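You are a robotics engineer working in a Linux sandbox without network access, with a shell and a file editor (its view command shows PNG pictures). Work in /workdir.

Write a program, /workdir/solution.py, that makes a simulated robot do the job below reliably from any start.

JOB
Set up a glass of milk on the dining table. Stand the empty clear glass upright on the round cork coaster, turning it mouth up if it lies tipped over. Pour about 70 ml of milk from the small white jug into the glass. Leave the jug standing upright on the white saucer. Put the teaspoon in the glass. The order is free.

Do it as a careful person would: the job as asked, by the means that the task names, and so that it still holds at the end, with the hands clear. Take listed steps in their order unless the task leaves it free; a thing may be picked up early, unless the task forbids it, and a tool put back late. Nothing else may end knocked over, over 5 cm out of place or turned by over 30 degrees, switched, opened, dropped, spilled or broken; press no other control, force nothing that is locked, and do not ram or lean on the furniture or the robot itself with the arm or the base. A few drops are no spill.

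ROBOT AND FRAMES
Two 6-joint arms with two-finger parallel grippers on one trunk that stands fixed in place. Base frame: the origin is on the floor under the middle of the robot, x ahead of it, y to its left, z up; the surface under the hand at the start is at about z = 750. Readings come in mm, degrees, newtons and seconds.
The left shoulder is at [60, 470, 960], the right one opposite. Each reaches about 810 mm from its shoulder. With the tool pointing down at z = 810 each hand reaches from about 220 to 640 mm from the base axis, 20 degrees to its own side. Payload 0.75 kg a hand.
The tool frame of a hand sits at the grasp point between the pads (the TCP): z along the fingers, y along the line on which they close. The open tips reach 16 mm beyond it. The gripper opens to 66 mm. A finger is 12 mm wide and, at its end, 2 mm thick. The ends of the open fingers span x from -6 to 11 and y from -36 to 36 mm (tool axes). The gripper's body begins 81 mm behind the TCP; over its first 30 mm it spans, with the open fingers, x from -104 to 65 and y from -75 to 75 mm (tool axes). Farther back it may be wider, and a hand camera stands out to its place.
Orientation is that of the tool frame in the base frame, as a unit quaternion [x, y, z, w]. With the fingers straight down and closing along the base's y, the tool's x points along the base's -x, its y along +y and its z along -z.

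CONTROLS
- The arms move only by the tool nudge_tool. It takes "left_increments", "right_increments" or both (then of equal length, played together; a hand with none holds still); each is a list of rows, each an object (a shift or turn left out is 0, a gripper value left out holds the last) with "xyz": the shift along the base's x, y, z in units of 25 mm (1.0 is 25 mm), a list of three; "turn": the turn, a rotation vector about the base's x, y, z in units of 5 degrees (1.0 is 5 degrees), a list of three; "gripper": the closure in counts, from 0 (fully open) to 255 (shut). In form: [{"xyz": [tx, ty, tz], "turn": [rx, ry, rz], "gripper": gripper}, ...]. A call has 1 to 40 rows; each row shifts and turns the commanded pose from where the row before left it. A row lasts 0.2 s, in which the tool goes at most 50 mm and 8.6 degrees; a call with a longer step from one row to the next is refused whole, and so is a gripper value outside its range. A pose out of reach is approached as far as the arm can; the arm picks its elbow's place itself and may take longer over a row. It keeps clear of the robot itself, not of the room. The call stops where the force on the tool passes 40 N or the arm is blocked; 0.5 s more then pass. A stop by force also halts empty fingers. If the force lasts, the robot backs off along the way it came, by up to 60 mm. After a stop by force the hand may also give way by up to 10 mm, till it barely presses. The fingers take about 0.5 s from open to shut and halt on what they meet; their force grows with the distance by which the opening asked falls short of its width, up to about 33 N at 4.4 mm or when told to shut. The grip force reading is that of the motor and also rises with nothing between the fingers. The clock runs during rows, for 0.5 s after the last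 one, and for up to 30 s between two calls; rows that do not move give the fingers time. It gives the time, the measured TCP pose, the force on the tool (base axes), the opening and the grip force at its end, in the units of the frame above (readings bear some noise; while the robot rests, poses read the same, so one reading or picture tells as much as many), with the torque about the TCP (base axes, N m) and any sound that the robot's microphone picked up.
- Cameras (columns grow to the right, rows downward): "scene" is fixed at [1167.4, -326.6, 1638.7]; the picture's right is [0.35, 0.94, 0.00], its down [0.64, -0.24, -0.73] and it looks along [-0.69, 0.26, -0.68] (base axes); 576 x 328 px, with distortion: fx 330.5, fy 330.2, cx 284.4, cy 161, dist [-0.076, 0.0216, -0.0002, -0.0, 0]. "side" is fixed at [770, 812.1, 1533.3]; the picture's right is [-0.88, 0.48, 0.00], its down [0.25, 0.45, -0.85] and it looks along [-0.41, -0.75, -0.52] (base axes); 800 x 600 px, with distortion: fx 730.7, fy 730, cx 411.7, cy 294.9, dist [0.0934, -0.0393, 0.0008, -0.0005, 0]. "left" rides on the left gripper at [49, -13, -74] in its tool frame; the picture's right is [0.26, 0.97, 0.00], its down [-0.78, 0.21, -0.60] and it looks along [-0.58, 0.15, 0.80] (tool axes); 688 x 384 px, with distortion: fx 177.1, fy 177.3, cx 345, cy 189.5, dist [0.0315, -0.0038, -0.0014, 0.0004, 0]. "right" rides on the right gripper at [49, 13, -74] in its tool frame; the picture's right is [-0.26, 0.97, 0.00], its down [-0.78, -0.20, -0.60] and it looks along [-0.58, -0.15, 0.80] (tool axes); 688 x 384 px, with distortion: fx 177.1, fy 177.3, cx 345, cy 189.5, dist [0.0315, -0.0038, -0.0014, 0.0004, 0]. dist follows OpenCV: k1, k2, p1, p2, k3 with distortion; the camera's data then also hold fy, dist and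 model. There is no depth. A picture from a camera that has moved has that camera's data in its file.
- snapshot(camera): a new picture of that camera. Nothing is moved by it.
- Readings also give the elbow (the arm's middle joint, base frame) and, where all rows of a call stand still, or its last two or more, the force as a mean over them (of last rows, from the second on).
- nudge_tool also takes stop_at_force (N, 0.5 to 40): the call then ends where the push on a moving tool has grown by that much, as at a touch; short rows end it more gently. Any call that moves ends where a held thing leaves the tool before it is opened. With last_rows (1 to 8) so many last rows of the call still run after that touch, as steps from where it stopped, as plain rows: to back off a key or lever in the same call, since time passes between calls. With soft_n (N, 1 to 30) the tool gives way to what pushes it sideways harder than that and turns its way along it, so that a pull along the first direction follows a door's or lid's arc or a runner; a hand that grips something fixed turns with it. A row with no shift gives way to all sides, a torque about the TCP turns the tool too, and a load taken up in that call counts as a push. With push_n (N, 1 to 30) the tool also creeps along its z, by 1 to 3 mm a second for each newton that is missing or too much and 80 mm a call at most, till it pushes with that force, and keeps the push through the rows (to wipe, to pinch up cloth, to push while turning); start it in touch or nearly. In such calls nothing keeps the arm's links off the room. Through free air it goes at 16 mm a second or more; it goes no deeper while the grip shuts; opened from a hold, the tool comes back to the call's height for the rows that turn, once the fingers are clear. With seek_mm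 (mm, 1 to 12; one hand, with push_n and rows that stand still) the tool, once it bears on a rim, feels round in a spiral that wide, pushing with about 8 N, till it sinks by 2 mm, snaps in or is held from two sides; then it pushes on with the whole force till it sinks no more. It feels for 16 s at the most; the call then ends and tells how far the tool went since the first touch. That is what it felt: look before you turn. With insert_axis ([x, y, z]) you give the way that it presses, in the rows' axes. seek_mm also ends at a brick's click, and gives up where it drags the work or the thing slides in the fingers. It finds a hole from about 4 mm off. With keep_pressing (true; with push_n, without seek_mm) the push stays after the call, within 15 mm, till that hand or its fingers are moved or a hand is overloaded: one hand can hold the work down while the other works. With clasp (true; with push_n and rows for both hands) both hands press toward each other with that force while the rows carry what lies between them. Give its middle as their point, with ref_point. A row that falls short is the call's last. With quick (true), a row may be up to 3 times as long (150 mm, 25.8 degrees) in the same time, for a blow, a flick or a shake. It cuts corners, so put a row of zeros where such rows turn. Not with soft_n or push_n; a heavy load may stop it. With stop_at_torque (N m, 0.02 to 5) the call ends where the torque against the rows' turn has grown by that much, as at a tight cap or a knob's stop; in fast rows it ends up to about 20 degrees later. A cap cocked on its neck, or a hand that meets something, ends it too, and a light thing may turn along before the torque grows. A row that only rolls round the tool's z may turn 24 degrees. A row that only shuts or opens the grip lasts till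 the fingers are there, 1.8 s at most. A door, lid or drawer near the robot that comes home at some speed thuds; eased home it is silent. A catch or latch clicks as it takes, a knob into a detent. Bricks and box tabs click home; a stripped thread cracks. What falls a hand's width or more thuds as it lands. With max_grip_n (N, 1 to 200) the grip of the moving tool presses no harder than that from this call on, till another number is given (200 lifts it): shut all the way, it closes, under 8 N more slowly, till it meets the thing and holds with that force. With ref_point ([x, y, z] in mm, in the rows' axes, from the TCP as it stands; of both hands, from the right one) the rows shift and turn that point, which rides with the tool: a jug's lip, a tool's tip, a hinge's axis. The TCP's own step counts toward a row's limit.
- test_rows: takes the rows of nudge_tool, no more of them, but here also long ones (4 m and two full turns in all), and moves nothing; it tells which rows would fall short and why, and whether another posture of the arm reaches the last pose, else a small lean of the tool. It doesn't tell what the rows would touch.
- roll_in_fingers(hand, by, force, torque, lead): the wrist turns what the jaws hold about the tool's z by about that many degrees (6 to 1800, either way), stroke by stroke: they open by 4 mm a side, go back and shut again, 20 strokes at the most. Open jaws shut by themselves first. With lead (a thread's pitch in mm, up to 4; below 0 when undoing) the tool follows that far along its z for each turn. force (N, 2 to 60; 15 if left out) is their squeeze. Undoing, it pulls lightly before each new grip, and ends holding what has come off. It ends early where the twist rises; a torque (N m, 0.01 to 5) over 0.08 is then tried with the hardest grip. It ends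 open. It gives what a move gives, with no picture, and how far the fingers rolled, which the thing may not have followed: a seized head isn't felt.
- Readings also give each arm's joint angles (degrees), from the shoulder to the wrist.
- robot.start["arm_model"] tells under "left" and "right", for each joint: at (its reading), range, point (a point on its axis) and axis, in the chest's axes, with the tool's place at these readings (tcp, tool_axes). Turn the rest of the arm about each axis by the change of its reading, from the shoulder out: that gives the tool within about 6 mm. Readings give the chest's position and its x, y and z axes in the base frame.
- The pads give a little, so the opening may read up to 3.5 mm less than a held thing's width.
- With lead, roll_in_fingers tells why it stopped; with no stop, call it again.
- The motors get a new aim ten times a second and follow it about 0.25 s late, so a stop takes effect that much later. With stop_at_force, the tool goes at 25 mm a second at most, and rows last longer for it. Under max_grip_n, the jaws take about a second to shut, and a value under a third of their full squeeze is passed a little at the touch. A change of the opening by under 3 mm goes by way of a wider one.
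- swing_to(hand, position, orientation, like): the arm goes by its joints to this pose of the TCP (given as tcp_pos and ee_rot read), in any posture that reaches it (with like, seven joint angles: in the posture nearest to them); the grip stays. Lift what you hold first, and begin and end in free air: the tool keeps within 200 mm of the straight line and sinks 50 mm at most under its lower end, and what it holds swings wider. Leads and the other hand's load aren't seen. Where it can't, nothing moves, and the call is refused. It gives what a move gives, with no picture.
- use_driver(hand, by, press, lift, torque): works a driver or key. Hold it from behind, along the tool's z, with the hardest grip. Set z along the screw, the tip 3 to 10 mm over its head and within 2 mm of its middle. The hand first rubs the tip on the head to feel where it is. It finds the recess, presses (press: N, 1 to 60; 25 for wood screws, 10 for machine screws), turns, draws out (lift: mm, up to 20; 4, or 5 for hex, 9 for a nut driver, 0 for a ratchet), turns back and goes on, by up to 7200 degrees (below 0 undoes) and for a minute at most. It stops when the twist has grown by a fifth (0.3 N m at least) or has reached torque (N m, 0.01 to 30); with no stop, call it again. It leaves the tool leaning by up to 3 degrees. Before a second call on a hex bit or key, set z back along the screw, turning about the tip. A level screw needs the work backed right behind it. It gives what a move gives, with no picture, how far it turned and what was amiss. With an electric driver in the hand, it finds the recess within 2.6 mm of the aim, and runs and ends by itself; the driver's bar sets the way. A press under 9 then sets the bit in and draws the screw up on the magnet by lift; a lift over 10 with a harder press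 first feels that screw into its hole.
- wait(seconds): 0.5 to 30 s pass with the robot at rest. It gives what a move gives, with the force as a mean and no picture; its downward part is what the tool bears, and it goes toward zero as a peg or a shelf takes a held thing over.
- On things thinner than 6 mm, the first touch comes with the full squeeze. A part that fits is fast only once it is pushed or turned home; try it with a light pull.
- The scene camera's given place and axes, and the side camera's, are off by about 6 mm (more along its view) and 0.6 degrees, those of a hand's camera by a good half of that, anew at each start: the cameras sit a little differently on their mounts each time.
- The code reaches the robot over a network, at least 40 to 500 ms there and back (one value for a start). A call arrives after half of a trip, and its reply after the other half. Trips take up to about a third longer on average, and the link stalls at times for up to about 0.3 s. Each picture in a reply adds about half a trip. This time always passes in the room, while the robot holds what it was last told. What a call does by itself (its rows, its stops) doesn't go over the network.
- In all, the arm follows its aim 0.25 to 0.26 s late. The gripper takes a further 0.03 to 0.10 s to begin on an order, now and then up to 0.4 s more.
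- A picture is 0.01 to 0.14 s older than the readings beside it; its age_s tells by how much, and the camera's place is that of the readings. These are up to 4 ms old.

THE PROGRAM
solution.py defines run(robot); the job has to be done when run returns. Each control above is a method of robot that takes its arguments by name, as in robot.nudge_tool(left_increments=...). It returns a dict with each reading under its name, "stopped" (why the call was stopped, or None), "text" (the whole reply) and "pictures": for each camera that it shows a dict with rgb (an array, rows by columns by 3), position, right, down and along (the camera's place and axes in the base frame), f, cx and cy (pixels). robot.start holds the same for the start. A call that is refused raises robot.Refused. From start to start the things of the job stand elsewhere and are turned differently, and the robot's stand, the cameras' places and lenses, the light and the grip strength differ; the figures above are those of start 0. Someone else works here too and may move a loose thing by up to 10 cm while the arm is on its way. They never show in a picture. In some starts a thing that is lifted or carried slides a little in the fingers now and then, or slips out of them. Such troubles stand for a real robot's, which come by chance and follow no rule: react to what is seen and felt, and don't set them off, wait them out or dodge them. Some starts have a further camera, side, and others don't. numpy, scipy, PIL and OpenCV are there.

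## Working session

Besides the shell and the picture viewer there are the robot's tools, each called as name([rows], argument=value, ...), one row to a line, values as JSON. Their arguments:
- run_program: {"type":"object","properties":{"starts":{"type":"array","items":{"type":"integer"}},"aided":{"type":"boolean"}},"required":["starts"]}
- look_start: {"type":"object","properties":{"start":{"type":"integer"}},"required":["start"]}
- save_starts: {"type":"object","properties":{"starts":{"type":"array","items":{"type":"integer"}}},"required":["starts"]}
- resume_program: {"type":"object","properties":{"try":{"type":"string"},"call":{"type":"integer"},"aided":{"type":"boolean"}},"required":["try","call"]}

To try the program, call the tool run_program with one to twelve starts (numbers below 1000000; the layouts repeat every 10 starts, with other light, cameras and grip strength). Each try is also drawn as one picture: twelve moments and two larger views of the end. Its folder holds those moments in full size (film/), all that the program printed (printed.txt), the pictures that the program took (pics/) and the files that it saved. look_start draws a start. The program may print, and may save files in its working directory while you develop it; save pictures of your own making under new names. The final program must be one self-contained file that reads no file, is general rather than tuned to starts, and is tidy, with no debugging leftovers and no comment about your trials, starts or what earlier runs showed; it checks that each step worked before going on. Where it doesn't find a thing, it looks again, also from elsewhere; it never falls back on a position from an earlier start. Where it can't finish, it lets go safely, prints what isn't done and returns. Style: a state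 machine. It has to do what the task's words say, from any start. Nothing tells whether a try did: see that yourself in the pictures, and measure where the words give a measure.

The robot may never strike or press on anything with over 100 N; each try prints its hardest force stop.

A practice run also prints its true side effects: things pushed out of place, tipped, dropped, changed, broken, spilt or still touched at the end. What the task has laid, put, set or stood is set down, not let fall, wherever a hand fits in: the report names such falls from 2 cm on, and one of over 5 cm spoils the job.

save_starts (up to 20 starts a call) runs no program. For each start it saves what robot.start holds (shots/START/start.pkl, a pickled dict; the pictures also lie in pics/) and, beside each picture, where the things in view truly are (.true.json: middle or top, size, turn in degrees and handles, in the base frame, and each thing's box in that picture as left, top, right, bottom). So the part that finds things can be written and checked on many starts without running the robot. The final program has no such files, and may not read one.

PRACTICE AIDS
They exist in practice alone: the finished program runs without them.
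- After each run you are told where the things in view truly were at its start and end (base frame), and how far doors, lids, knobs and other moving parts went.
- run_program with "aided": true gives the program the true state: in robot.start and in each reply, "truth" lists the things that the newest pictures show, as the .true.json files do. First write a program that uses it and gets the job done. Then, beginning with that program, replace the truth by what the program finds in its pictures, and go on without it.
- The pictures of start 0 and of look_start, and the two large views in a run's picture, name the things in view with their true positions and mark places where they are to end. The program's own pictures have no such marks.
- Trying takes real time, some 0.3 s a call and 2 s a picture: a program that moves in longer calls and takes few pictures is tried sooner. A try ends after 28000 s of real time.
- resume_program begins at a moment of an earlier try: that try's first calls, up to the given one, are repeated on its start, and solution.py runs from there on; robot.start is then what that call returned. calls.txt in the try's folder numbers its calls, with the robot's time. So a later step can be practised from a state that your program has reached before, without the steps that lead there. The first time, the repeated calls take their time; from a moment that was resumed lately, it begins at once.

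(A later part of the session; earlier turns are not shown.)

```bash
cd /workdir && cat src/a_base.py src/b_arm.py src/c_shapes.py
```

```text
"""Sets up a glass of milk: the glass on the coaster, 70 ml poured in, the jug on the saucer, the teaspoon in the glass.

The hand cameras find the things by their known shapes, and the same pictures correct the arms' readings. The state
machine Job, at the end of the file, chooses each step from what is known by then and checks it by sight and touch.
"""
import contextlib
import itertools
from collections import namedtuple
from functools import lru_cache, partial

import cv2
import numpy as np
from scipy import ndimage
from scipy.optimize import least_squares
from scipy.spatial import ConvexHull
from scipy.spatial.transform import Rotation

UP = np.array([0.0, 0.0, 1.0])
TABLE = 750.0
TABLE_LOW, TABLE_HIGH = np.array([195.0, -590.0]), np.array([850.0, 590.0])
PLATFORM_FRONT, PLATFORM_TOP, POST_FRONT = 185.0, 842.0, 40.0       # the robot's own body


class Setback(Exception):
    """A step did not turn out as planned."""


@contextlib.contextmanager
def supposing(item, **values):
    """Gives an object other attributes for the time of a what-if."""
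    before = {name: getattr(item, name) for name in values}
    vars(item).update(values)
    try:
        yield
    finally:
        vars(item).update(before)


# ---------------------------------------------------------------- geometry

def unit(v):
    v = np.asarray(v, float)
    return v / np.maximum(np.linalg.norm(v, axis=-1, keepdims=True), 1e-9)


def heading(v):
    return np.degrees(np.arctan2(v[1], v[0]))


def towards(degrees):
    return np.array([np.cos(np.radians(degrees)), np.sin(np.radians(degrees)), 0.0])


def apart(a, b):
    """Level distance between two points."""
    return float(np.hypot(a[0] - b[0], a[1] - b[1]))


def turn(vector):
    """Rotation matrix of a rotation vector in degrees."""
    return cv2.Rodrigues(np.radians(np.asarray(vector, float)))[0]


def turn_vector(matrix):
    return Rotation.from_matrix(matrix).as_rotvec(degrees=True)


def rot_y(degrees):
    return turn([0.0, degrees, 0.0])


def rot_z(degrees):
    return turn([0.0, 0.0, degrees])


def pointing(yaw, lean=0.0, roll=0.0):
    """Tool orientation whose z leans from straight down towards the heading yaw."""
    return rot_z(yaw) @ rot_y(180.0 - lean) @ rot_z(roll)


class Pose:
    """A rigid placement: position p in mm and rotation matrix R."""

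    def __init__(self, p=(0.0, 0.0, 0.0), R=None):
        self.p = np.array(p, float)
        self.R = np.eye(3) if R is None else R

    def __matmul__(self, other):
        return Pose(self.p + self.R @ other.p, self.R @ other.R)

    def __call__(self, points):
        return np.asarray(points, float) @ self.R.T + self.p

    def inverse(self):
        return Pose(-self.R.T @ self.p, self.R.T)

    def shifted(self, shift):
        return Pose(self.p + shift, self.R)

    def turned(self, vector, about=None):
        about = self.p if about is None else about
        R = turn(vector)
        return Pose(about + R @ (self.p - about), R @ self.R)

    def nudged(self, twist):
        """The pose after a shift and a turn about its own origin, six numbers in all."""
        return Pose(self.p + twist[:3], turn(twist[3:]) @ self.R)

    def twist_to(self, other):
        return np.r_[other.p - self.p, turn_vector(other.R @ self.R.T)]

    def gap(self, other):
        """Distance in mm and angle in degrees to another pose."""
        twist = self.twist_to(other)
        return np.linalg.norm(twist[:3]), np.linalg.norm(twist[3:])

    def line_to(self, other, step=20.0, angle=5.0):
        """Evenly spaced poses up to and including the other one."""
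        length, sweep = self.gap(other)
        count = int(np.ceil(max(length / step, sweep / angle, 1.0)))
        twist = self.twist_to(other)
        return [self.nudged(twist * k / count) for k in range(1, count + 1)]

    @property
    def yaw(self):
        return heading(self.R[:, 0])

    @property
    def tilt(self):
        return np.degrees(np.arccos(np.clip(self.R[2, 2], -1.0, 1.0)))


def ring(radius, z, count=36):
    angle = np.linspace(0.0, 2 * np.pi, count, endpoint=False)
    return np.c_[radius * np.cos(angle), radius * np.sin(angle), np.full(count, float(z))]


def loft(sections):
    """The convex pieces between successive sections of a shape."""
    return [np.vstack(pair) for pair in zip(sections, sections[1:])]


# ---------------------------------------------------------------- arms

UPPER_ARM = np.array([60.0, 0.0, 300.0])
FOREARM, HAND_LENGTH = 300.0, 200.0
JOINT_LOW = np.array([-168.0, -98.0, 36.0, -166.0, 14.0, -166.0])     # friction swamps the force of a straighter arm
JOINT_HIGH = np.array([168.0, 68.0, 140.0, 166.0, 121.0, 166.0])
FULL_OPENING = 66.0


def as_rows(poses):
    twists = [a.twist_to(b) for a, b in zip(poses, poses[1:])]
    return [{'xyz': (twist[:3] / 25).tolist(), 'turn': (twist[3:] / 5).tolist()} for twist in twists]


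class Arm:
    """One arm in terms of its readings: kinematics, and moves that allow for the play of its joints."""

    def __init__(self, robot, side):
        self.robot, self.side = robot, side
        self.sign = 1.0 if side == 'right' else -1.0
        self.shoulder = np.array([60.0, -470.0 * self.sign, 960.0])
        self.take(robot.start)
        self.bias = np.zeros(6)
        self.start_from(self.q)

    def start_from(self, command):
        """Takes the robot to be holding this command, and the present reading to be the wanted one."""
        self.aim, self.command, self.wanted, self.way = self.forward(command), command, self.q, np.zeros(6)

    def take(self, reply):
        """Keeps this arm's readings from a reply."""
        name = self.side + '_'
        self.reading = Pose(reply[name + 'tcp_pos'], Rotation.from_quat(reply[name + 'ee_rot']).as_matrix())
        self.width = reply[name + 'gripper_width']
        s = self.sign
        angles = np.delete(reply[name + 'joint angles'], 2) * [s, 1, 1, s, 1, s]
        fine = self.joints(self.reading)
        self.q = fine if np.abs(fine - angles).max() < 2.0 else angles

    def chain(self, q):
        """Elbow, wrist, the six joint axes and the tool pose at these joint angles."""
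        waist = rot_z(q[0])
        elbow = self.shoulder + waist @ rot_y(q[1]) @ UPPER_ARM
        forearm = waist @ rot_y(q[1] + q[2])
        wrist = elbow + FOREARM * forearm[:, 2]
        rolled = forearm @ rot_z(q[3])
        R = rolled @ rot_y(q[4]) @ rot_z(q[5])
        axes = np.array([UP, waist[:, 1], waist[:, 1], forearm[:, 2], rolled[:, 1], R[:, 2]])
        return elbow, wrist, axes, Pose(wrist + HAND_LENGTH * R[:, 2], R)

    def forward(self, q):
        return self.chain(q)[3]

    def joints(self, pose):
        """Joint angles for a tool pose, whether or not they are within reach."""
        w = pose.p - HAND_LENGTH * pose.R[:, 2] - self.shoulder
        upper, span = np.linalg.norm(UPPER_ARM), np.linalg.norm(w)
        kink = np.degrees(np.arctan2(UPPER_ARM[0], UPPER_ARM[2]))
        slope = np.degrees(np.arctan2(np.hypot(w[0], w[1]), w[2]))
        bend = (span ** 2 + np.array([1, -1]) * (upper ** 2 - FOREARM ** 2)) / (2 * span * np.array([upper, FOREARM]))
        rise, drop = np.degrees(np.arccos(np.clip(bend, -1.0, 1.0)))
        M = (rot_z(heading(w)) @ rot_y(slope + drop)).T @ pose.R
        wrist = np.arctan2(M[1, 2], M[0, 2]), np.arccos(np.clip(M[2, 2], -1.0, 1.0)), np.arctan2(M[2, 1], -M[2, 0])
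        return np.r_[heading(w), slope - rise - kink, rise + drop + kink, np.degrees(wrist)]

    @staticmethod
    def slack(q):
        """The room left to the nearest limit of a joint, below zero beyond one. Degrees to a hard stop count double."""
        return min(((q - JOINT_LOW) * [2, 2, 1, 2, 1, 2]).min(), 2 * (JOINT_HIGH - q).min())

    def play(self, q):
        """How far each joint's command has to swing before the joint reverses."""
        elbow, wrist, _, tool = self.chain(q)
        lever = apart(0.2 * elbow + 0.45 * wrist + 0.35 * tool.p, self.shoulder)
        return np.array([0.28, 0.55 + 0.0034 * lever, 0.72, 0.28, 0.4, 0.28])

    def run(self, path):
        """Sends the joints through a list of wanted readings, leading each one by its friction."""
        poses, before = [self.aim], self.q
        for q in path:
            step = q - self.wanted
            self.way = np.where(np.abs(step) > 0.03, np.sign(step), self.way)
            self.wanted = q
            self.command = q + self.bias + self.way * self.play(q) / 2
            poses += poses[-1].line_to(self.forward(self.command), 45.0, 8.0)
        self.aim = poses[-1]
        self.send(as_rows(poses))
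        self.learn(before)

    def learn(self, before):
        """Splits the lead of the command over the reading into friction and sag."""
        lead, half = self.command - self.q, self.play(self.q) / 2
        driven = np.abs(self.wanted - before) > 0.05
        bias = np.where(driven, lead - self.way * half, np.clip(self.bias, lead - half, lead + half))
        self.bias = np.clip(bias, -5.0, 5.0)

    def send(self, rows):
        for first in range(0, len(rows), 40):
            reply = self.call(self.robot.nudge_tool, rows[first:first + 40])
            self.take(reply)
            if reply['stopped']:
                self.start_from(self.q)
                raise Setback(f'the {self.side} arm was stopped: {reply["stopped"]}')
            if 'out of reach' in reply['text']:
                left = self.reading.gap(self.forward(self.wanted))[0]
                self.start_from(self.q + self.bias)
                if left > 25.0:
                    raise Setback(f'the {self.side} arm fell short')
                break

    def call(self, control, rows):
        try:
            return control(**{self.side + '_increments': rows})
        except self.robot.Refused as refusal:
            raise Setback(f'the {self.side} arm refused a move: {refusal}')

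    def can_follow(self, path):
        """Asks the robot whether the arm keeps clear of its body along a path."""
        stations = [stretch[-1] for stretch in np.array_split(path, min(len(path), 40))]
        rows = as_rows([self.aim] + [self.forward(q + self.bias) for q in stations])
        return 'fall short' not in self.call(self.robot.test_rows, rows)['text']

    def settle(self, within=1.0, tries=5):
        """Corrects the command until the reading is the wanted one; returns what is left, in mm."""
        goal = self.wanted
        for attempt in range(tries + 1):
            length, angle = self.reading.gap(self.forward(goal))
            miss = max(length, 1.2 * angle)
            if miss < within or attempt == tries:
                return miss
            if miss > 45.0:
                raise Setback(f'the {self.side} arm is held back')
            worth = np.abs(goal - self.q) > within * np.array([0.05, 0.06, 0.07, 0.2, 0.15, 0.3])
            self.wanted = np.where(worth, self.q, goal)
            self.run([goal])

    def grip(self, opening):
        self.send([{'xyz': [0, 0, 0], 'gripper': round(255 * (1 - opening / FULL_OPENING))}] * 3)


# ---------------------------------------------------------------- shapes, each in its own frame with z up

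JUG_HEIGHTS = np.array([0, 5.9, 13.9, 21.8, 29.7, 37.7, 47.6, 57.5, 67.4, 75.3, 83.2, 91.2, 99.1])
JUG_RADII = np.array([27.3, 30.1, 32.9, 35.5, 37.4, 37.8, 36.5, 34.2, 31.7, 30.2, 29.9, 30.7, 31.4])
JUG_LIP = np.array([-39.5, 0.0, 99.1])
GLASS_HEIGHT, GLASS_RIM, GLASS_FOOT, GLASS_FLOOR, GLASS_WALL = 92.0, 38.6, 34.1, 12.0, 1.8
COASTER_RADIUS, COASTER_TOP = 49.2, 6.0
SAUCER_RADIUS, SAUCER_RIM, SAUCER_WELL = 75.3, 18.3, 6.0
SPOON_HANDLE = np.array([[-70, 3.0, 2.8], [-66, 4.6, 3.2], [-50, 4.3, 3.6], [-20, 3.2, 8.6], [10, 2.0, 13.8],
                         [29, 3.2, 13.0]])     # place along the spoon, half the width, height
SPOON_TIP = np.array([69.2, 0.0, 9.7])
SPOON_LEAN = 54.0                              # its slope when it leans in the glass


def jug_parts():
    """The jug, with its handle along x and its spout opposite."""
    angle = np.r_[np.arange(-180, -60, 12), np.arange(-60, 60, 6), np.arange(60, 180, 12)]
    body = []
    for z, radius in zip(JUG_HEIGHTS, JUG_RADII):
        r = radius + 8.1 * max(0.0, (z - 75.2) / 23.9) ** 0.84 * np.exp(-(angle / 19.0) ** 2)
        body.append(np.c_[-r * np.cos(np.radians(angle)), r * np.sin(np.radians(angle)), np.full(len(r), z)])
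    sweep = np.radians([122, 95, 70, 45, 20, -5, -30, -55, -80, -108])
    reach = np.array([27.8, 26.8, 28.0, 29.1, 28.9, 27.3, 25.0, 25.8, 30.0, 36.5])
    spine = np.c_[44 + reach * np.cos(sweep), 0 * sweep, 60 + reach * np.sin(sweep)]
    across = np.cross(unit(np.gradient(spine, axis=0)), [0, 1, 0])
    oval = ring(1.0, 0.0, 12)
    oval = np.sign(oval) * np.abs(oval) ** 0.7
    handle = [p + 4.0 * oval[:, :1] * n + 6.7 * oval[:, 1:2] * [0, 1, 0] for p, n in zip(spine, across)]
    return loft(body) + loft(handle)


def spoon_parts():
    """The teaspoon as it lies, with its bowl towards x."""
    edge = ring(1.0, 0.0, 20) * [22.9, 14.5, 0]
    bowl = np.vstack([edge + [46.3, 0, 9.7], 0.6 * edge + [46.3, 0, 2.6]])
    return [bowl] + loft([np.array([[x, y, h] for y in (-w, w) for h in (z - 2, z)]) for x, w, z in SPOON_HANDLE])


def tin_parts():
    """The tea tin, a square box with round corners."""
    corner = ring(15.0, 0.0, 16) @ rot_z(11.25).T
    return loft([corner + np.sign(corner) * (half - 15.0) + z * UP for half, z in ((38.5, 0), (37.5, 116))])


def hand_balls():
    """Balls (x, y, z, radius) that cover a hand from its rail to its wrist, in the tool's frame."""
    rail = [[x, y, -88, 17] for x in (-21, 9) for y in (-63, -38, -13, 13, 38, 63)]
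    housing = [[x, y, -115, 24] for x in (-90, -62) for y in (-12, 12)]
    cameras = [[52, y, -80, 17] for y in (-12, 12)] + [[38, 0, -100, 20]]
    return np.array(rail + housing + cameras + [[-8, 0, -120, 40], [0, 0, -160, 34], [0, 0, -200, 42]], float)


HAND_BALLS = hand_balls()
FINGER_BALLS = np.array([[3, 2, 12, 5], [3, 3, 3, 7], [3, 5, -9, 10], [8, 8, -26, 11], [-4, 8, -26, 11],
                         [16, 14, -52, 17], [-10, 14, -52, 17]], float)
FINGER_PARTS = [
    np.array([[x, y, z] for z, xs, ys in ((17.5, (-2, 11), (-1, 2.5)), (-55, (-25, 25.5), (4, 29)))
              for x in xs for y in ys]),
    np.array([[x, y, z] for x, z in ((14, -30), (26, -46), (32, -52), (33.5, -59), (29, -68), (20, -95),
                                     (-28, -95), (-25, -55)) for y in (3, 27)])]
FINGER_TIP = np.array([3.0, 0.0, 16.0])
FINGER_PLANES = [ConvexHull(part).equations for part in FINGER_PARTS]
FINGER_EDGES = np.vstack([np.linspace([10.0, 1.4, 13.7], [19.3, 18.3, -30.0], 14),
                          np.linspace([-1.7, 0.3, 11.6], [-22.0, 5.4, -50.0], 14),
                          np.linspace([7.0, 0.0, 15.7], [1.9, 0.0, 15.1], 5)])


def both_fingers(points, width):
    """Points of one finger, placed for this opening and mirrored onto the other."""
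    points = points + [0.0, width / 2, 0.0]
    return np.vstack([points, points * [1, -1, 1]])
```

```bash
cd /workdir && cat src/h_scene.py src/k_moves.py
```

```text
# ---------------------------------------------------------------- the scene as it is known

VAGUE = 16.0        # the doubt about a place beyond which its outline is searched for
LEEWAY = np.array([0.0, 0.0, 15.0, 3.0, 3.0, 0.0])


def inner_radius(level):
    return GLASS_FOOT - GLASS_WALL + (GLASS_RIM - GLASS_FOOT) * level / GLASS_HEIGHT


def far_edges(glass, eye, levels):
    """For each level, points on the far side of a liquid's surface in the glass."""
    away = heading(glass.pose.inverse()(eye)) + 180
    arc = np.array([towards(away + angle) for angle in range(-48, 49, 4)])
    return glass.pose([inner_radius(level) * arc + level * UP for level in levels])


def milk_in(glass, view):
    """Millilitres in the glass, from the far edge of the milk's white surface."""
    levels = np.arange(GLASS_FLOOR / 2, 70.0, 0.25)
    pixels = view.project(far_edges(glass, view.pose.p, levels))
    white, plain = (np.median(view.sample(channel, pixels), axis=1) for channel in ('white', 'plain'))
    pale_beneath = np.roll(np.minimum.accumulate((plain > 52) & (white > 45)), 14)
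    fall = -ndimage.gaussian_filter1d(white, 4, order=1) * (levels > GLASS_FLOOR) * (levels < 64)
    edge = np.argmax(fall * pale_beneath)
    if edge == 0 or min(white[:edge - 12].mean(), white[edge - 12]) < 1.4 * white[edge + 14]:
        return 0.0
    return np.pi * inner_radius((levels[edge] + GLASS_FLOOR) / 2) ** 2 * (levels[edge] - GLASS_FLOOR) / 1000


def dark_share(glass, view, milk):
    """The part of the milk's surface that something darker breaks or hides."""
    level = GLASS_FLOOR + 1000 * milk / (np.pi * inner_radius(GLASS_FLOOR + 10) ** 2)
    surface = np.vstack([ring(radius, level, 3 * radius) for radius in range(2, 28, 2)])
    white = view.sample('white', view.project(glass.pose(surface))[None])
    return np.mean(white < 0.5 * np.median(white))


class Scene:
    """The hands and the things, kept up to date by looking."""

    def __init__(self, robot):
        self.hands = [Hand(robot, 'right'), Hand(robot, 'left')]
        self.things = [Saucer(), Coaster(), Jug(), Tin(), Spoon(), Glass()]
        self.saucer, self.coaster, self.jug, self.tin, self.spoon, self.glass = self.things
        self.landmarks = self.things[:3]
        self.belief = Belief(self.hands + self.things)
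        self.milk, self.poured = 0.0, False
        for hand in self.hands:
            self.belief.restart(hand, hand.SPREAD)

    def other(self, hand):
        return self.hands[hand is self.hands[0]]

    def known(self):
        return [thing for thing in self.things if not thing.lost]

    def holding(self):
        return any(hand.load for hand in self.hands)

    def missing(self):
        return [thing for thing in self.things if thing.lost and thing is not self.tin]

    def stands_on(self, thing, base, within):
        if thing.lost or base.lost or thing.holder:
            return False
        return thing.pose.tilt < 20 and apart(thing.pose.p, base.pose.p) < within

    def is_veiled(self, thing, eye):
        """Whether a vessel stands on a thing, or the glass distorts the view of it."""
        glass = self.glass
        if thing in (self.saucer, self.coaster) and any(self.stands_on(v, thing, 40) for v in (glass, self.jug)):
            return True
        return thing is not glass and not glass.lost and Thing.hides(glass, eye, thing.centre[None])[0]

    def glass_is_placed(self):
        return self.stands_on(self.glass, self.coaster, 12)

    def jug_is_placed(self):
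        return self.stands_on(self.jug, self.saucer, 12)

    def lay(self, thing, pose, length=4.0, angle=5.0):
        """Enters a thing as resting at this pose."""
        if thing.holder:
            thing.holder.load = thing.holder = None
        thing.place, thing.base, thing.lost, thing.misses = pose, None, False, 0
        self.belief.restart(thing, thing.freedom(pose, length, angle))
        for vessel in (self.glass, self.jug):
            if not (vessel.lost or vessel.holder):
                vessel.place = seated(vessel, vessel.place, self.known())

    def attach(self, thing, hand, grasp):
        """Enters a thing as held, halfway between where it was and how it will hang."""
        before = hand.pose.inverse() @ thing.pose
        thing.place = grasp.held.nudged(grasp.held.twist_to(before) * (thing is not self.spoon) / 2)
        thing.holder, hand.load = hand, thing
        self.belief.restart(thing, thing.freedom(thing.pose, 3, 7))

    def lose(self, thing):
        if thing.holder or thing.base:
            self.lay(thing, thing.pose)
        thing.lost = True

    def look(self, hand, surveying=False):
        """Corrects the estimate by a new picture. Returns the view and the things that it shows in their places."""
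        view = hand.photograph(self.belief)
        if surveying:
            self.anchor(view)
        things, screens = self.known(), self.known() + [self.other(hand)]
        if self.spoon.holder or self.spoon.base:        # off the table its mirroring outline misleads
            things.remove(self.spoon)
        if not hand.aligned:
            things = [thing for thing in things if self.belief.doubt(view, thing) < VAGUE]
        if hand.load in things:
            self.follow(view, hand.load, screens)
        for thing in things:
            if thing.holder:
                self.belief.loosen(thing, thing.freedom(thing.pose, 0.8, 1.5))
        sighting = self.belief.fit(view, things, screens)
        if self.weak(sighting):
            sighting = self.refit(sighting)
        self.belief.accept(sighting)
        seen = [thing for thing in sighting.judged() if sighting.support[thing] > 0.6 * thing.convincing]
        seen += [thing for thing in things if not surveying and thing.glints(view)]
        for thing in seen:
            thing.misses = 0
        return view, seen

    def follow(self, view, thing, screens):
        """Finds out whether a held thing has slid in the fingers."""
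        places = [thing.place.shifted([0, 0, way]) for way in (0, 7, 14, 21)]
        spread, rated = thing.freedom(thing.pose, 2.5, 5), []
        for place in places:
            with supposing(thing, place=place):
                fit = self.belief.fit(view, [thing], screens, loose={thing: spread})
            rated.append(fit.support[thing] * fit.count[thing] / (fit.count[thing] + 20))
        if max(rated) > max(rated[0] + 0.12, 0.3):
            thing.place = places[np.argmax(rated)]
            self.belief.restart(thing, spread)

    @staticmethod
    def weak(sighting):
        return [thing for thing in sighting.judged() if sighting.support[thing] < thing.convincing]

    def refit(self, sighting):
        """Tries whether the hand is off or things have shifted a little, and leaves out those that are gone."""
        view, screens, things = sighting.view, sighting.screens, list(sighting.things)
        retry = self.belief.fit(view, things, screens, loose={view.hand: 3 * Hand.PASSING})
        if len(self.weak(retry)) + 1 < len(self.weak(sighting)):
            self.belief.loosen(view.hand, np.r_[np.zeros(12), 3 * Hand.PASSING])
            sighting = retry
        sound = [thing for thing in things if thing not in self.weak(sighting)]
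        for thing in self.weak(sighting):
            spread = thing.freedom(thing.pose, *((3, 6) if thing.holder else (9, 12)))
            retries = []
            for place in [thing.place] if thing.holder else thing.turnings(thing.place):
                with supposing(thing, place=place):
                    retry = self.belief.fit(view, sound + [thing], screens, loose={thing: spread})
                retries.append((retry.support[thing] * (retry.count[thing] >= 30) - 0.02 * len(retries), place))
            support, place = max(retries, key=lambda entry: entry[0])
            if support > max(thing.convincing, sighting.support[thing]) + 0.2:
                thing.place = place
                self.belief.loosen(thing, spread)
            elif sighting.support[thing] < thing.convincing / 2:
                things.remove(thing)
                thing.misses += sighting.shown[thing] > 0.4 and not self.is_veiled(thing, view.pose.p)
        return self.belief.fit(view, things, screens)

    def anchor(self, view):
        """Searches one picture for the landmarks that are known too vaguely to be tracked, and fits the hand to them.

        The first hand to find one sets the frame; the other is aligned once both have found the same."""
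        hand, eye, hints = view.hand, view.pose.p, {}
        sure = [thing for thing in self.known() if self.belief.doubt(view, thing) < VAGUE]
        with contextlib.ExitStack() as found:
            for thing in self.landmarks:
                if thing in sure or thing.holder or (thing.lost and self.is_aligned()):
                    continue
                pose = search([view], thing, sure + list(hints), 0.72 * thing.lost, leeway=LEEWAY)
                if pose and thing.lost:
                    self.lay(thing, standing(pose), 60, 10)
                if pose and unit(pose.p - eye) @ unit(thing.pose.p - eye) > 0.97 and pose.gap(thing.pose)[1] < 30:
                    hints[thing] = pose
                    thing.witnesses.add(hand)
                    found.enter_context(supposing(thing, place=pose))
        if hints:
            self.belief.accept(self.belief.fit(view, list(hints), [], hints))
            hand.aligned |= not self.other(hand).aligned
        if any(len(thing.witnesses) == 2 for thing in hints):
            hand.aligned = self.other(hand).aligned = True

    def is_aligned(self):
        return all(hand.aligned for hand in self.hands)

    def find(self, views, things, least=0.0):
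        """Searches these views for those of the things that are lost or were missed in their places."""
        for thing in things:
            if thing.misses >= 2 and not thing.holder:
                self.lose(thing)
        for thing in things:
            if thing.lost and views:
                hunches = thing.turnings(standing(thing.pose)) if thing.place else ()
                pose = search(views, thing, self.known(), least, hunches)
                if pose:
                    self.lay(thing, pose, 6, 6)


# ---------------------------------------------------------------- moves

PARKING = (300, 430, 1060, 30, 0)
THICKEST = 13.0     # no wall or handle that is pinched here is wider


def post(hand, x, y, z, yaw, lean):
    """A pose given for the right hand, with y outward and the yaw towards the middle; mirrored for the left."""
    return Pose([x, -y * hand.sign, z], pointing(yaw * hand.sign, lean))


class Moves:
    """The moves and checks that the states are made of. Each raises a Setback where it fails."""

    def __init__(self, robot):
        self.robot, self.scene = robot, Scene(robot)
        self.planner = Planner(self.scene)

    def swing(self, hand, pose, least_at_end=0.0):
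        hand.run(self.planner.swing(hand, pose, least_at_end))

    @staticmethod
    def glide(hand, pose, step=8.0, within=None):
        """Takes the tool straight to a pose."""
        path = joint_path(hand, hand.target.line_to(pose, step, step / 3), -14.0)
        if not path:
            raise Setback(f'a pose is out of reach of the {hand.side} arm')
        hand.run(path)
        if within:
            hand.settle(within)

    def bring(self, hand, pose, step=5.0, within=1.5):
        """Takes the hand's load straight to a pose."""
        self.glide(hand, pose @ hand.load.place.inverse(), step, within)
        self.check_grip(hand)

    def carry(self, hand, pose):
        """Takes the hand's load to a pose by a free way, looking now and then."""
        path, reach = self.planner.carry(hand, pose), hand.load.reach()
        for stretch in np.array_split(path, 1 + len(path) // 14):
            self.check_hold(hand, min(reach - 4, hand.load.secure))
            hand.run(stretch)
            self.check_grip(hand)
            self.watch(hand)

    def withdraw(self, hand):
        while hand.way_out:
            self.glide(hand, hand.way_out[-1])
            hand.way_out.pop()

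    def park(self, hand):
        pose = post(hand, *PARKING)
        if not hand.load and hand.pose.gap(pose)[0] > 40:
            self.swing(hand, pose)

    def sweep(self, hand, poses):
        """The views from these poses; a hand with a load looks from where it is."""
        if hand.load:
            return [self.scene.look(hand)[0]]
        self.park(self.scene.other(hand))
        hand.grip(FULL_OPENING)
        views, early = [], []
        for pose in itertools.chain(poses, early):
            with contextlib.suppress(Setback):
                self.swing(hand, pose, 30.0)
                view, _ = self.scene.look(hand, surveying=True)
                if hand.aligned:
                    views.append(view)
                elif pose not in early:
                    early.append(pose)
        return views

    @staticmethod
    def press_down(hand, height, give, deepest=-30.0):
        """Lowers the tool in small steps until it trails by give, or by more where that comes early.

        height() is the gap that is thought to be left."""
        pose, bias = hand.target, hand.bias.copy()
        for _ in range(16):
            pose = pose.shifted(-3 * UP)
            hand.run([hand.solve(pose)])
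            hand.bias = bias.copy()
            if hand.pose.p[2] - pose.p[2] > give + np.clip(1.5 * height(), 0, 7) or height() < deepest:
                if height() > 9:
                    break
                return
        raise Setback(f'the {hand.side} hand did not come down where it should')

    def watch(self, hand, *needed):
        """Looks, and stops the work if a thing has gone from its place or the needed things are not seen."""
        for _ in range(2):
            view, seen = self.scene.look(hand)
            unseen = [thing for thing in needed if thing not in seen]
            if not unseen:
                break
        for thing in self.scene.known():
            if not thing.holder and (thing in unseen or thing.misses >= 3):
                self.scene.lose(thing)
                raise Setback(f'the {thing.name} is not seen where it was')
        return view

    @staticmethod
    def is_gripping(hand):
        return hand.load.thinnest < hand.width < THICKEST

    def check_grip(self, hand):
        if not self.is_gripping(hand):
            raise Setback(f'the {hand.load.name} is not between the fingers')

    @staticmethod
    def check_hold(hand, least):
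        if hand.load.reach() < least:
            raise Setback(f'the {hand.load.name} has slid in the fingers')

    def let_go(self, hand):
        """Opens the fingers and draws them back the way they point."""
        hand.grip(hand.load.opening)
        back = hand.pose.shifted(-(hand.load.reach() + 20) * hand.pose.R[:, 2])
        hand.way_out = [back.shifted(35 * UP), back]

    def look_on(self, hand, goal):
        """Posts a hand where it will see the glass while the other takes its load to a goal there."""
        for pose in goal.lookouts:
            with contextlib.suppress(Setback):
                way = self.planner.swing(hand, pose)
                break
        else:
            raise Setback(f'the {hand.side} hand finds no place to watch the glass from')
        hand.grip(FULL_OPENING)
        hand.run(way)
        self.watch(hand)
        if self.scene.glass.misses:
            self.watch_glass(hand)

    def watch_glass(self, observer):
        try:
            return self.watch(observer, self.scene.glass)
        except Setback as setback:
            self.distrust(observer, str(setback))

    def distrust(self, observer, reason):
        """Stops the work, and has the glass watched from elsewhere next time."""
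        self.planner.blind.append(observer.pose)
        raise Setback(reason)
```

```bash
cd /workdir && cat src/e_things.py src/f_belief.py
```

```text
# ---------------------------------------------------------------- things

Grasp = namedtuple('Grasp', 'tool held depth cost')
Mark = namedtuple('Mark', 'points normals channel needs_wood')
FACETS = unit([v for v in itertools.product((-2, -1, 0, 1, 2), repeat=3) if np.gcd.reduce(v) == 1])


def cross_matrix(v):
    return np.array([[0, -v[2], v[1]], [v[2], 0, -v[0]], [-v[1], v[0], 0]])


def carried(offset):
    """How a twist about one point reads at another point, offset from it."""
    matrix = np.eye(6)
    matrix[:3, 3:] = -np.radians(cross_matrix(offset))
    return matrix


def wall_pinch(bearing, radius, z, lean, roll):
    """The tool's pose in a vessel's frame with one finger inside the wall and one outside."""
    R = pointing(bearing + 180, lean, roll)
    return Pose(radius * towards(bearing) + z * UP - R @ FINGER_TIP, R)


def wall_grasp(bearing, radius, rim, depth, lean, hang, roll):
    """A pinch that reaches in at one lean; the vessel then hangs from it at another."""
    tool, held = (wall_pinch(bearing, radius, rim - depth, angle, roll) for angle in (lean, hang))
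    return Grasp(tool, held.inverse(), depth, 0.0)


class Thing:
    """An object of known shape. It rests in the room, or rides in the frame of the hand that holds it."""

    size = 6
    name, parts = '', []
    channel, contrast = 'white', 0.06       # where its outline shows, and the least contrast of that
    tone, depth, levels = 'plain', 0.9, ()  # where its body shows, how strongly, and at which heights
    yaws = (0,)                             # the headings that look different
    convincing = 0.5                        # the share of its outline that shows it to be there
    opening, thinnest = 29.0, 1.5           # the fingers' gap to reach round it, and their least gap while it is held
    secure = 17.0                           # how far the fingertips have to reach for a safe hold
    give = 8.0                              # how far the hand trails once the table bears it

    def __init__(self):
        self.place, self.holder, self.base = None, None, None
        self.lost, self.misses, self.stops, self.witnesses = True, 0, 0, set()
        self.corners = np.vstack(self.parts)
        self.planes = np.c_[FACETS, -(self.corners @ FACETS.T).max(axis=0)]
        self.middle = (self.corners.min(axis=0) + self.corners.max(axis=0)) / 2
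        surface = np.vstack([np.vstack(np.linspace(*np.split(part, 2), 8)) for part in self.parts])
        self.skin = surface[np.unique(np.round(surface / 12), axis=0, return_index=True)[1]]

    @property
    def pose(self):
        carrier = self.holder or self.base
        return carrier.pose @ self.place if carrier else self.place

    @property
    def centre(self):
        return self.pose(self.middle)

    def rests(self):
        """The ways in which it may lie on the table at the origin."""
        return [Pose(TABLE * UP, rot_z(yaw)) for yaw in self.yaws]

    def turnings(self, pose):
        """A resting pose, and turned ones from which a fit may find a better heading."""
        return [pose.turned(angle * UP) for angle in (0, -20, 20, -40, 40)[:len(self.yaws)]]

    def freedom(self, pose, length, angle):
        """A spread over those shifts and turns that are open to it and change its looks."""
        if self.holder:
            return np.array([length, length / 3, length, angle, angle, angle / 2], float)
        return np.array([length, length, 0, 0, 0, angle * (len(self.yaws) > 1 or pose.tilt > 45)], float)

    def links(self):
        """How errors in the estimate of each item move this thing."""
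        if not self.holder:
            return [(self, np.eye(6))]
        tool = self.holder.pose
        (hand, matrix), = self.holder.links()
        return [(self, np.kron(np.eye(2), tool.R)), (hand, carried(self.pose.p - tool.p) @ matrix)]

    def spread(self, sizes):
        """The covariance of errors of these sizes; a held thing turns about the fingertips."""
        lever = carried(self.place.p - FINGER_TIP) if self.holder else np.eye(6)
        return lever @ np.diag(np.square(sizes)) @ lever.T

    def correct(self, twist):
        self.place = self.place.nudged(twist)

    def cues(self, rest):
        """What to search for: a channel, how strongly it answers, a height and the parts that show there."""
        return [(self.tone, self.depth, level, self.parts) for level in self.levels]

    def marks(self, view, relative):
        """The sets of its points to look for in a view."""
        return [Mark(*view.silhouette(self.parts, relative), self.channel, True)]

    def glints(self, view):
        """Whether its colour shows it to be in its place, whatever its outline does."""
        return False

    def grasps(self):
        """The ways to take hold of it where it rests."""
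        return []

    def reach(self):
        """How far the fingertips of its holder reach past its nearest part between them."""
        points = self.place(np.vstack([self.corners, self.skin]))
        between = (np.abs(points[:, 0] - FINGER_TIP[0]) < 16) & (np.abs(points[:, 1]) < 14)
        return FINGER_TIP[2] - points[between, 2].min(initial=FINGER_TIP[2])

    def hides(self, eye, points):
        inside = self.pose.inverse()
        return behind_planes(inside(eye), inside(points), self.planes)

    def distance(self, points):
        """How far points are from the thing's hull, at the least."""
        return (self.pose.inverse()(points) @ self.planes[:, :3].T + self.planes[:, 3]).max(axis=-1)


class Saucer(Thing):
    name, parts = 'saucer', loft([ring(SAUCER_RADIUS - 1.5, SAUCER_RIM - 2, 48), ring(SAUCER_RADIUS, SAUCER_RIM, 48)])
    tone, depth, levels, top = 'white', 2.0, (17,), SAUCER_WELL


class Coaster(Thing):
    name, parts = 'coaster', loft([ring(COASTER_RADIUS, 0, 48), ring(COASTER_RADIUS, COASTER_TOP, 48)])
    channel, tone, depth, levels, top = 'red', 'warm', 1.2, (6,), COASTER_TOP

    def marks(self, view, relative):
        """Its side may be lit or dark, so its lower edge counts only where the side hardly shows."""
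        points, normals = view.silhouette(self.parts, relative)
        side = view.pixels(relative(points)) - view.pixels(relative(points + COASTER_TOP * UP))
        sure = (points[:, 2] > COASTER_TOP / 2) | ((side * normals).sum(axis=1) < 1.8)
        return [Mark(points[sure], normals[sure], self.channel, True)]


class Jug(Thing):
    name, parts = 'jug', jug_parts()
    tone, depth, levels, yaws = 'white', 1.6, (17, 38, 80), range(0, 360, 15)

    def grasps(self):
        return [wall_grasp(side * bearing, 28.5, JUG_LIP[2], 27, 5, -3, roll)._replace(cost=bearing / 40)
                for bearing in (42, 80, 120) for side in (1, -1) for roll in (90, -90)]


class Tin(Thing):
    name, parts = 'tea tin', tin_parts()
    channel, contrast, levels, yaws = 'plain', 0.04, (17, 80, 110), range(0, 90, 15)
    convincing = 0.25


class Spoon(Thing):
    name, parts = 'teaspoon', spoon_parts()
    levels, yaws = (6,), range(0, 360, 8)
    convincing, opening, thinnest, secure, give = 0.4, 20.0, 0.6, 0.0, 4.0

    def glints(self, view):
        """Glare and mirrored things blur its outline, but along its spine it stays grey."""
        x = np.linspace(-62, 56, 24)
        spine = self.pose(np.c_[x, 0 * x, np.interp(x, SPOON_HANDLE[:, 0], SPOON_HANDLE[:, 2])])
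        spine = spine[view.shows(view.pose.inverse()(spine))]
        return len(spine) > 8 and np.mean(view.sample('plain', view.project(spine)[None]) > 50) > 0.6

    def grasps(self):
        """Pinches across the handle with the lower fingertip on the table."""
        found, alongs, acrosses = [], (-48, -42, -36, -18, 0, 18, 36, 42, 48), range(-39, 40, 13)
        for x, along, across, yaw in itertools.product((-48, -36, -10, 6), alongs, acrosses, (0, 180)):
            R = turn([across, along, 0]) @ pointing(yaw)
            height = np.interp(x, SPOON_HANDLE[:, 0], SPOON_HANDLE[:, 2])
            tool = Pose([x, 0, height] - R @ FINGER_TIP, R)
            depth = tool(both_fingers(FINGER_PARTS[0], self.opening))[:, 2].min() / -R[2, 2] + 1.5
            tool = tool.shifted(depth * R[:, 2])
            if depth > 3.0:
                found.append(Grasp(tool, tool.inverse(), depth, abs(along) / 6 + abs(across) / 2))
        return found


class Glass(Thing):
    """The glass shows by thin lines at its rim, its floor and its sides. Lying, it also mirrors a pale veil."""

    name, parts = 'glass', loft([ring(GLASS_FOOT, 0, 48), ring(GLASS_RIM, GLASS_HEIGHT, 48)])
    contrast, depth, levels = 0.045, 0.4, (38,)
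    convincing = 0.33
    rim, floor = ring(GLASS_RIM, GLASS_HEIGHT - 0.7, 48), ring(GLASS_FOOT - 0.9, GLASS_FLOOR, 48)
    filled = False

    def rests(self):
        lying = rot_y(90 - np.degrees(np.arctan((GLASS_RIM - GLASS_FOOT) / GLASS_HEIGHT)))
        flat = Pose([-GLASS_HEIGHT / 2, 0, TABLE + GLASS_FOOT], lying)
        return super().rests() + [Pose(R=rot_z(yaw)) @ flat for yaw in range(0, 360, 10)]

    def grasps(self):
        radius = GLASS_RIM - 2.0
        if self.pose.tilt > 45:
            return [wall_grasp(heading(self.pose.R[2]), radius, GLASS_HEIGHT, 30, 17, 3, roll) for roll in (90, -90)]
        return [wall_grasp(bearing, radius, GLASS_HEIGHT, 27, 4, 3, roll)
                for bearing in range(0, 360, 30) for roll in (90, -90)]

    def hides(self, eye, points):
        """Only its foot does, and what it holds."""
        inside = self.pose.inverse()
        return behind_planes(inside(eye), inside(points), np.vstack([self.planes, [0, 0, 1, -32]]))

    def cues(self, rest):
        if rest.tilt > 45:
            return super().cues(rest)
        return [('rough', 1.2, GLASS_HEIGHT - 1, loft(list(self.rim) + [self.rim[0]]))]

    def marks(self, view, relative):
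        lying = (view.pose @ relative).tilt > 45
        points, normals = view.silhouette(self.parts if lying else [np.vstack([self.rim, self.floor])], relative)
        sides = (points[:, 2] < GLASS_HEIGHT - 4) & (lying | (points[:, 2] > GLASS_FLOOR + 4))
        marks = [Mark(points[sides], normals[sides], 'white' if lying else 'rough', lying),
                 Mark(*view.silhouette([self.rim], relative), 'rough', False)]
        return marks if self.filled else marks + [Mark(*view.silhouette([self.floor], relative), 'rough', True)]


# ---------------------------------------------------------------- fitting outlines, and the estimate of all places

FEWEST_MARKS = 20       # a shorter piece of outline fits too many places


def before_wood(eye, points, screens):
    """Which points are seen against the bare table, with nothing before or behind them."""
    rays = points - eye
    behind = eye + rays * np.maximum((TABLE - eye[2]) / np.minimum(rays[:, 2:], -1e-3), 1.0)
    bare = ((behind[:, :2] > TABLE_LOW) & (behind[:, :2] < TABLE_HIGH)).all(axis=1)
    return bare & in_sight(eye, behind, screens)


def in_sight(eye, points, screens):
    seen = ~behind_planes(eye, points, np.array([[1, 0, 0, -PLATFORM_FRONT], [0, 0, 1, -PLATFORM_TOP]]))
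    for screen in screens:
        seen[seen] = ~screen.hides(eye, points[seen])
    return seen


class Sighting:
    """The fit of things' outlines to one picture, from coarse to fine.

    The unknowns are a twist of the camera and one of each thing, with the given covariance."""

    def __init__(self, view, poses, prior, screens, hints=None):
        self.view, self.poses, self.things, self.screens = view, poses, list(poses), screens
        self.count, self.shown, self.support = {}, {}, {}
        self.twists = np.concatenate([np.zeros(6)] + [poses[t].twist_to((hints or poses)[t]) for t in poses])
        for narrowing in (0.1, 0.05, 0.0) if hints else (1.0, 0.6, 0.3, 0.1, 0.0):
            start = self.twists
            rows, misses, reaches = self.measure(prior * narrowing ** 2)
            for _ in range(4):
                left = misses + rows @ (self.twists - start)
                weight = 1 / (1 + (left / np.maximum(0.6, reaches / 4)) ** 2) / np.maximum(1.5, reaches / 2) ** 2
                self.information = rows.T @ (rows * weight[:, None])
                self.pull = self.information @ start - rows.T @ (weight * misses)
                self.twists = prior @ np.linalg.solve(np.eye(len(prior)) + self.information @ prior, self.pull)

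    def pose(self, thing):
        return self.poses[thing].nudged(self.twists.reshape(-1, 6)[1 + self.things.index(thing)])

    def judged(self):
        return [thing for thing in self.things if self.count[thing] >= FEWEST_MARKS]

    def measure(self, doubt):
        """Each found edge's miss, and how it changes with the twists.

        Misses are counted in pixels, or in 0.7 mm where a thing is so near that this is more."""
        view, pivot = self.view, self.view.tool.p
        eye = view.pose.turned(self.twists[3:6], pivot).shifted(self.twists[:3])
        back = eye.inverse()
        rows, notes = [np.zeros((0, len(doubt)))], [np.zeros((0, 2))]
        for k, thing in enumerate(self.things):
            pose, whole, votes, before = self.pose(thing), 0, [np.zeros(0)], len(rows)
            screens = [screen for screen in self.screens if screen is not thing]
            for points, normals, channel, needs_wood in thing.marks(view, back @ pose):
                points, whole = pose(points), whole + len(points)
                seen = view.shows(back(points))
                seen[seen] = (before_wood if needs_wood else in_sight)(eye.p, points[seen], screens)
                if not seen.any():
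                    continue
                points, normals = points[seen], normals[seen]
                pixels = view.pixels(back(points))
                slope = np.stack([((view.pixels(back(points + 0.1 * axis)) - pixels) * normals).sum(axis=1) / 0.1
                                  for axis in np.eye(3)], axis=1)
                scale = np.maximum(1.0, 0.7 * np.linalg.norm(slope, axis=1, keepdims=True))
                slope /= scale
                block = np.zeros((len(points), len(doubt)))
                block[:, :6] = -np.c_[slope, np.radians(np.cross(points - pivot, slope))]
                block[:, 6 * k + 6:6 * k + 12] = np.c_[slope, np.radians(np.cross(points - pose.p, slope))]
                reach = np.clip(np.round(3 * np.sqrt(abs(np.mean(((block @ doubt) * block).sum(axis=1))))), 3, 24)
                offset, contrast = view.edges(channel, pixels, normals * scale, reach)
                found = contrast > thing.contrast
                rows.append(block[found])
                notes.append(np.c_[-offset, np.full(len(offset), reach)][found])
                votes.append(np.where(found & (np.abs(offset) < (1.4 if channel == 'rough' else 1.0)), 1.0, -0.3))
            votes = np.concatenate(votes)
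            if len(votes) < FEWEST_MARKS:
                del rows[before:], notes[before:]
            self.count[thing], self.shown[thing] = len(votes), len(votes) / max(whole, 1)
            self.support[thing] = votes.sum() / max(len(votes), 1)
        return (np.vstack(rows), *np.vstack(notes).T)


class Belief:
    """One Gaussian estimate of the hands' reading errors and the places of all things."""

    def __init__(self, items):
        ends = np.cumsum([item.size for item in items])
        self.slots = {item: slice(end - item.size, end) for item, end in zip(items, ends)}
        self.cov = np.zeros((ends[-1], ends[-1]))

    def restart(self, item, spread):
        """Forgets what ties the item to the others and gives it this spread."""
        self.loosen(item, spread, 0.0)

    def loosen(self, item, spread, keep=1.0):
        slot = self.slots[item]
        self.cov[slot, :] *= np.reshape(keep, (-1, 1))
        self.cov[:, slot] *= keep
        self.cov[slot, slot] += item.spread(spread)

    def mapping(self, items):
        matrix = np.zeros((6 * len(items), len(self.cov)))
        for k, item in enumerate(items):
            for owner, block in item.links():
                matrix[6 * k:6 * k + 6, self.slots[owner]] += block
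        return matrix

    def doubt(self, view, thing):
        """How uncertain the thing's place is across the camera's line of sight, in mm."""
        shift = np.hstack([-carried(thing.pose.p - view.tool.p)[:3], np.eye(6)[:3]]) @ self.mapping([view.hand, thing])
        across = cross_matrix(unit(thing.pose.p - view.pose.p)) @ shift
        return np.sqrt(np.trace(across @ self.cov @ across.T))

    def fit(self, view, things, screens, hints=None, loose=None):
        """Fits things to a fresh picture without changing the estimate; loose adds spreads to some items."""
        mapping = self.mapping([view.hand] + things)
        added = np.concatenate([(loose or {}).get(item, np.zeros(6)) for item in [view.hand] + things])
        prior = mapping @ self.cov @ mapping.T + np.diag(added ** 2)
        return Sighting(view, {thing: thing.pose for thing in things}, prior, screens, hints)

    def accept(self, sighting):
        mapping = self.mapping([sighting.view.hand] + sighting.things)
        shared = self.cov @ mapping.T
        gain = shared @ np.linalg.inv(np.eye(len(mapping)) + sighting.information @ mapping @ shared)
        self.cov -= gain @ sighting.information @ shared.T
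        self.cov = (self.cov + self.cov.T) / 2
        change = gain @ sighting.pull
        for item, slot in self.slots.items():
            if change[slot].any():
                item.correct(change[slot])
        sighting.view.tool = sighting.view.hand.pose


class Hand(Arm):
    """An arm whose readings are corrected by what its camera has seen.

    The correction is made of joint offsets, a fixed offset of the tool, and a rest that fades with travel."""

    size = 18
    PASSING = np.array([1.8, 1.8, 1.8, 0.3, 0.3, 0.3])
    SPREAD = np.r_[[2.0] * 6, [4.0] * 3, [1.5] * 3, PASSING]

    def __init__(self, robot, side):
        super().__init__(robot, side)
        self.errors = np.zeros(self.size)
        self.given_mount = self.reading.inverse() @ camera_pose(robot.start['pictures'][side])
        self.mount = self.given_mount
        self.last_look, self.aligned = self.reading, False
        self.load, self.way_out = None, []

    def true_pose(self, q):
        e = self.errors
        return (self.forward(q + e[:6]) @ Pose(e[6:9], turn(e[9:12]))).nudged(e[12:])

    def solve(self, pose):
        """The joint readings at which the tool truly has this pose."""
        e = self.errors
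        return self.joints(pose.nudged(-e[12:]) @ Pose(e[6:9], turn(e[9:12])).inverse()) - e[:6]

    @property
    def pose(self):
        return self.true_pose(self.q)

    @property
    def target(self):
        return self.true_pose(self.wanted)

    def links(self):
        elbow, wrist, axes, tool = self.chain(self.q + self.errors[:6])
        origins = np.array([self.shoulder, self.shoulder, elbow, wrist, wrist, wrist])
        joints = np.c_[np.radians(np.cross(axes, tool.p - origins)), axes].T
        return [(self, np.hstack([joints, np.kron(np.eye(2), tool.R), np.eye(6)]))]

    @staticmethod
    def spread(sizes):
        return np.diag(np.square(sizes))

    def correct(self, change):
        self.errors += change

    def balls(self, q, opening):
        """Centres and radii of balls that cover the fingers, the hand and the arm."""
        elbow, wrist, _, _ = self.chain(q + self.errors[:6])
        local = np.vstack([both_fingers(FINGER_BALLS[:, :3], opening), HAND_BALLS[:, :3]])
        centres = np.vstack([self.true_pose(q)(local), np.linspace(wrist, elbow, 7)[1:]])
        return centres, np.r_[FINGER_BALLS[:, 3], FINGER_BALLS[:, 3], HAND_BALLS[:, 3], [38.0] * 6]

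    def hides(self, eye, points):
        centres, radii = self.balls(self.q, self.width)
        rays, offsets = points - eye, centres - eye
        share = np.clip(rays @ offsets.T / (rays ** 2).sum(axis=1, keepdims=True), 0, 1)
        return (np.linalg.norm(share[..., None] * rays[:, None] - offsets, axis=2) < radii + 5).any(axis=1)

    def photograph(self, belief):
        picture = self.robot.snapshot(camera=self.side)['pictures'][self.side]
        self.reading = camera_pose(picture) @ self.given_mount.inverse()
        self.q = self.joints(self.reading)
        length, angle = self.last_look.gap(self.reading)
        keep = np.exp(-0.08 - length / 400 - angle / 90)
        self.errors[12:] *= keep
        belief.loosen(self, np.r_[np.zeros(12), self.PASSING * np.sqrt(1 - keep ** 2)], np.r_[np.ones(12), [keep] * 6])
        self.last_look = self.reading
        return View(picture, self)
```

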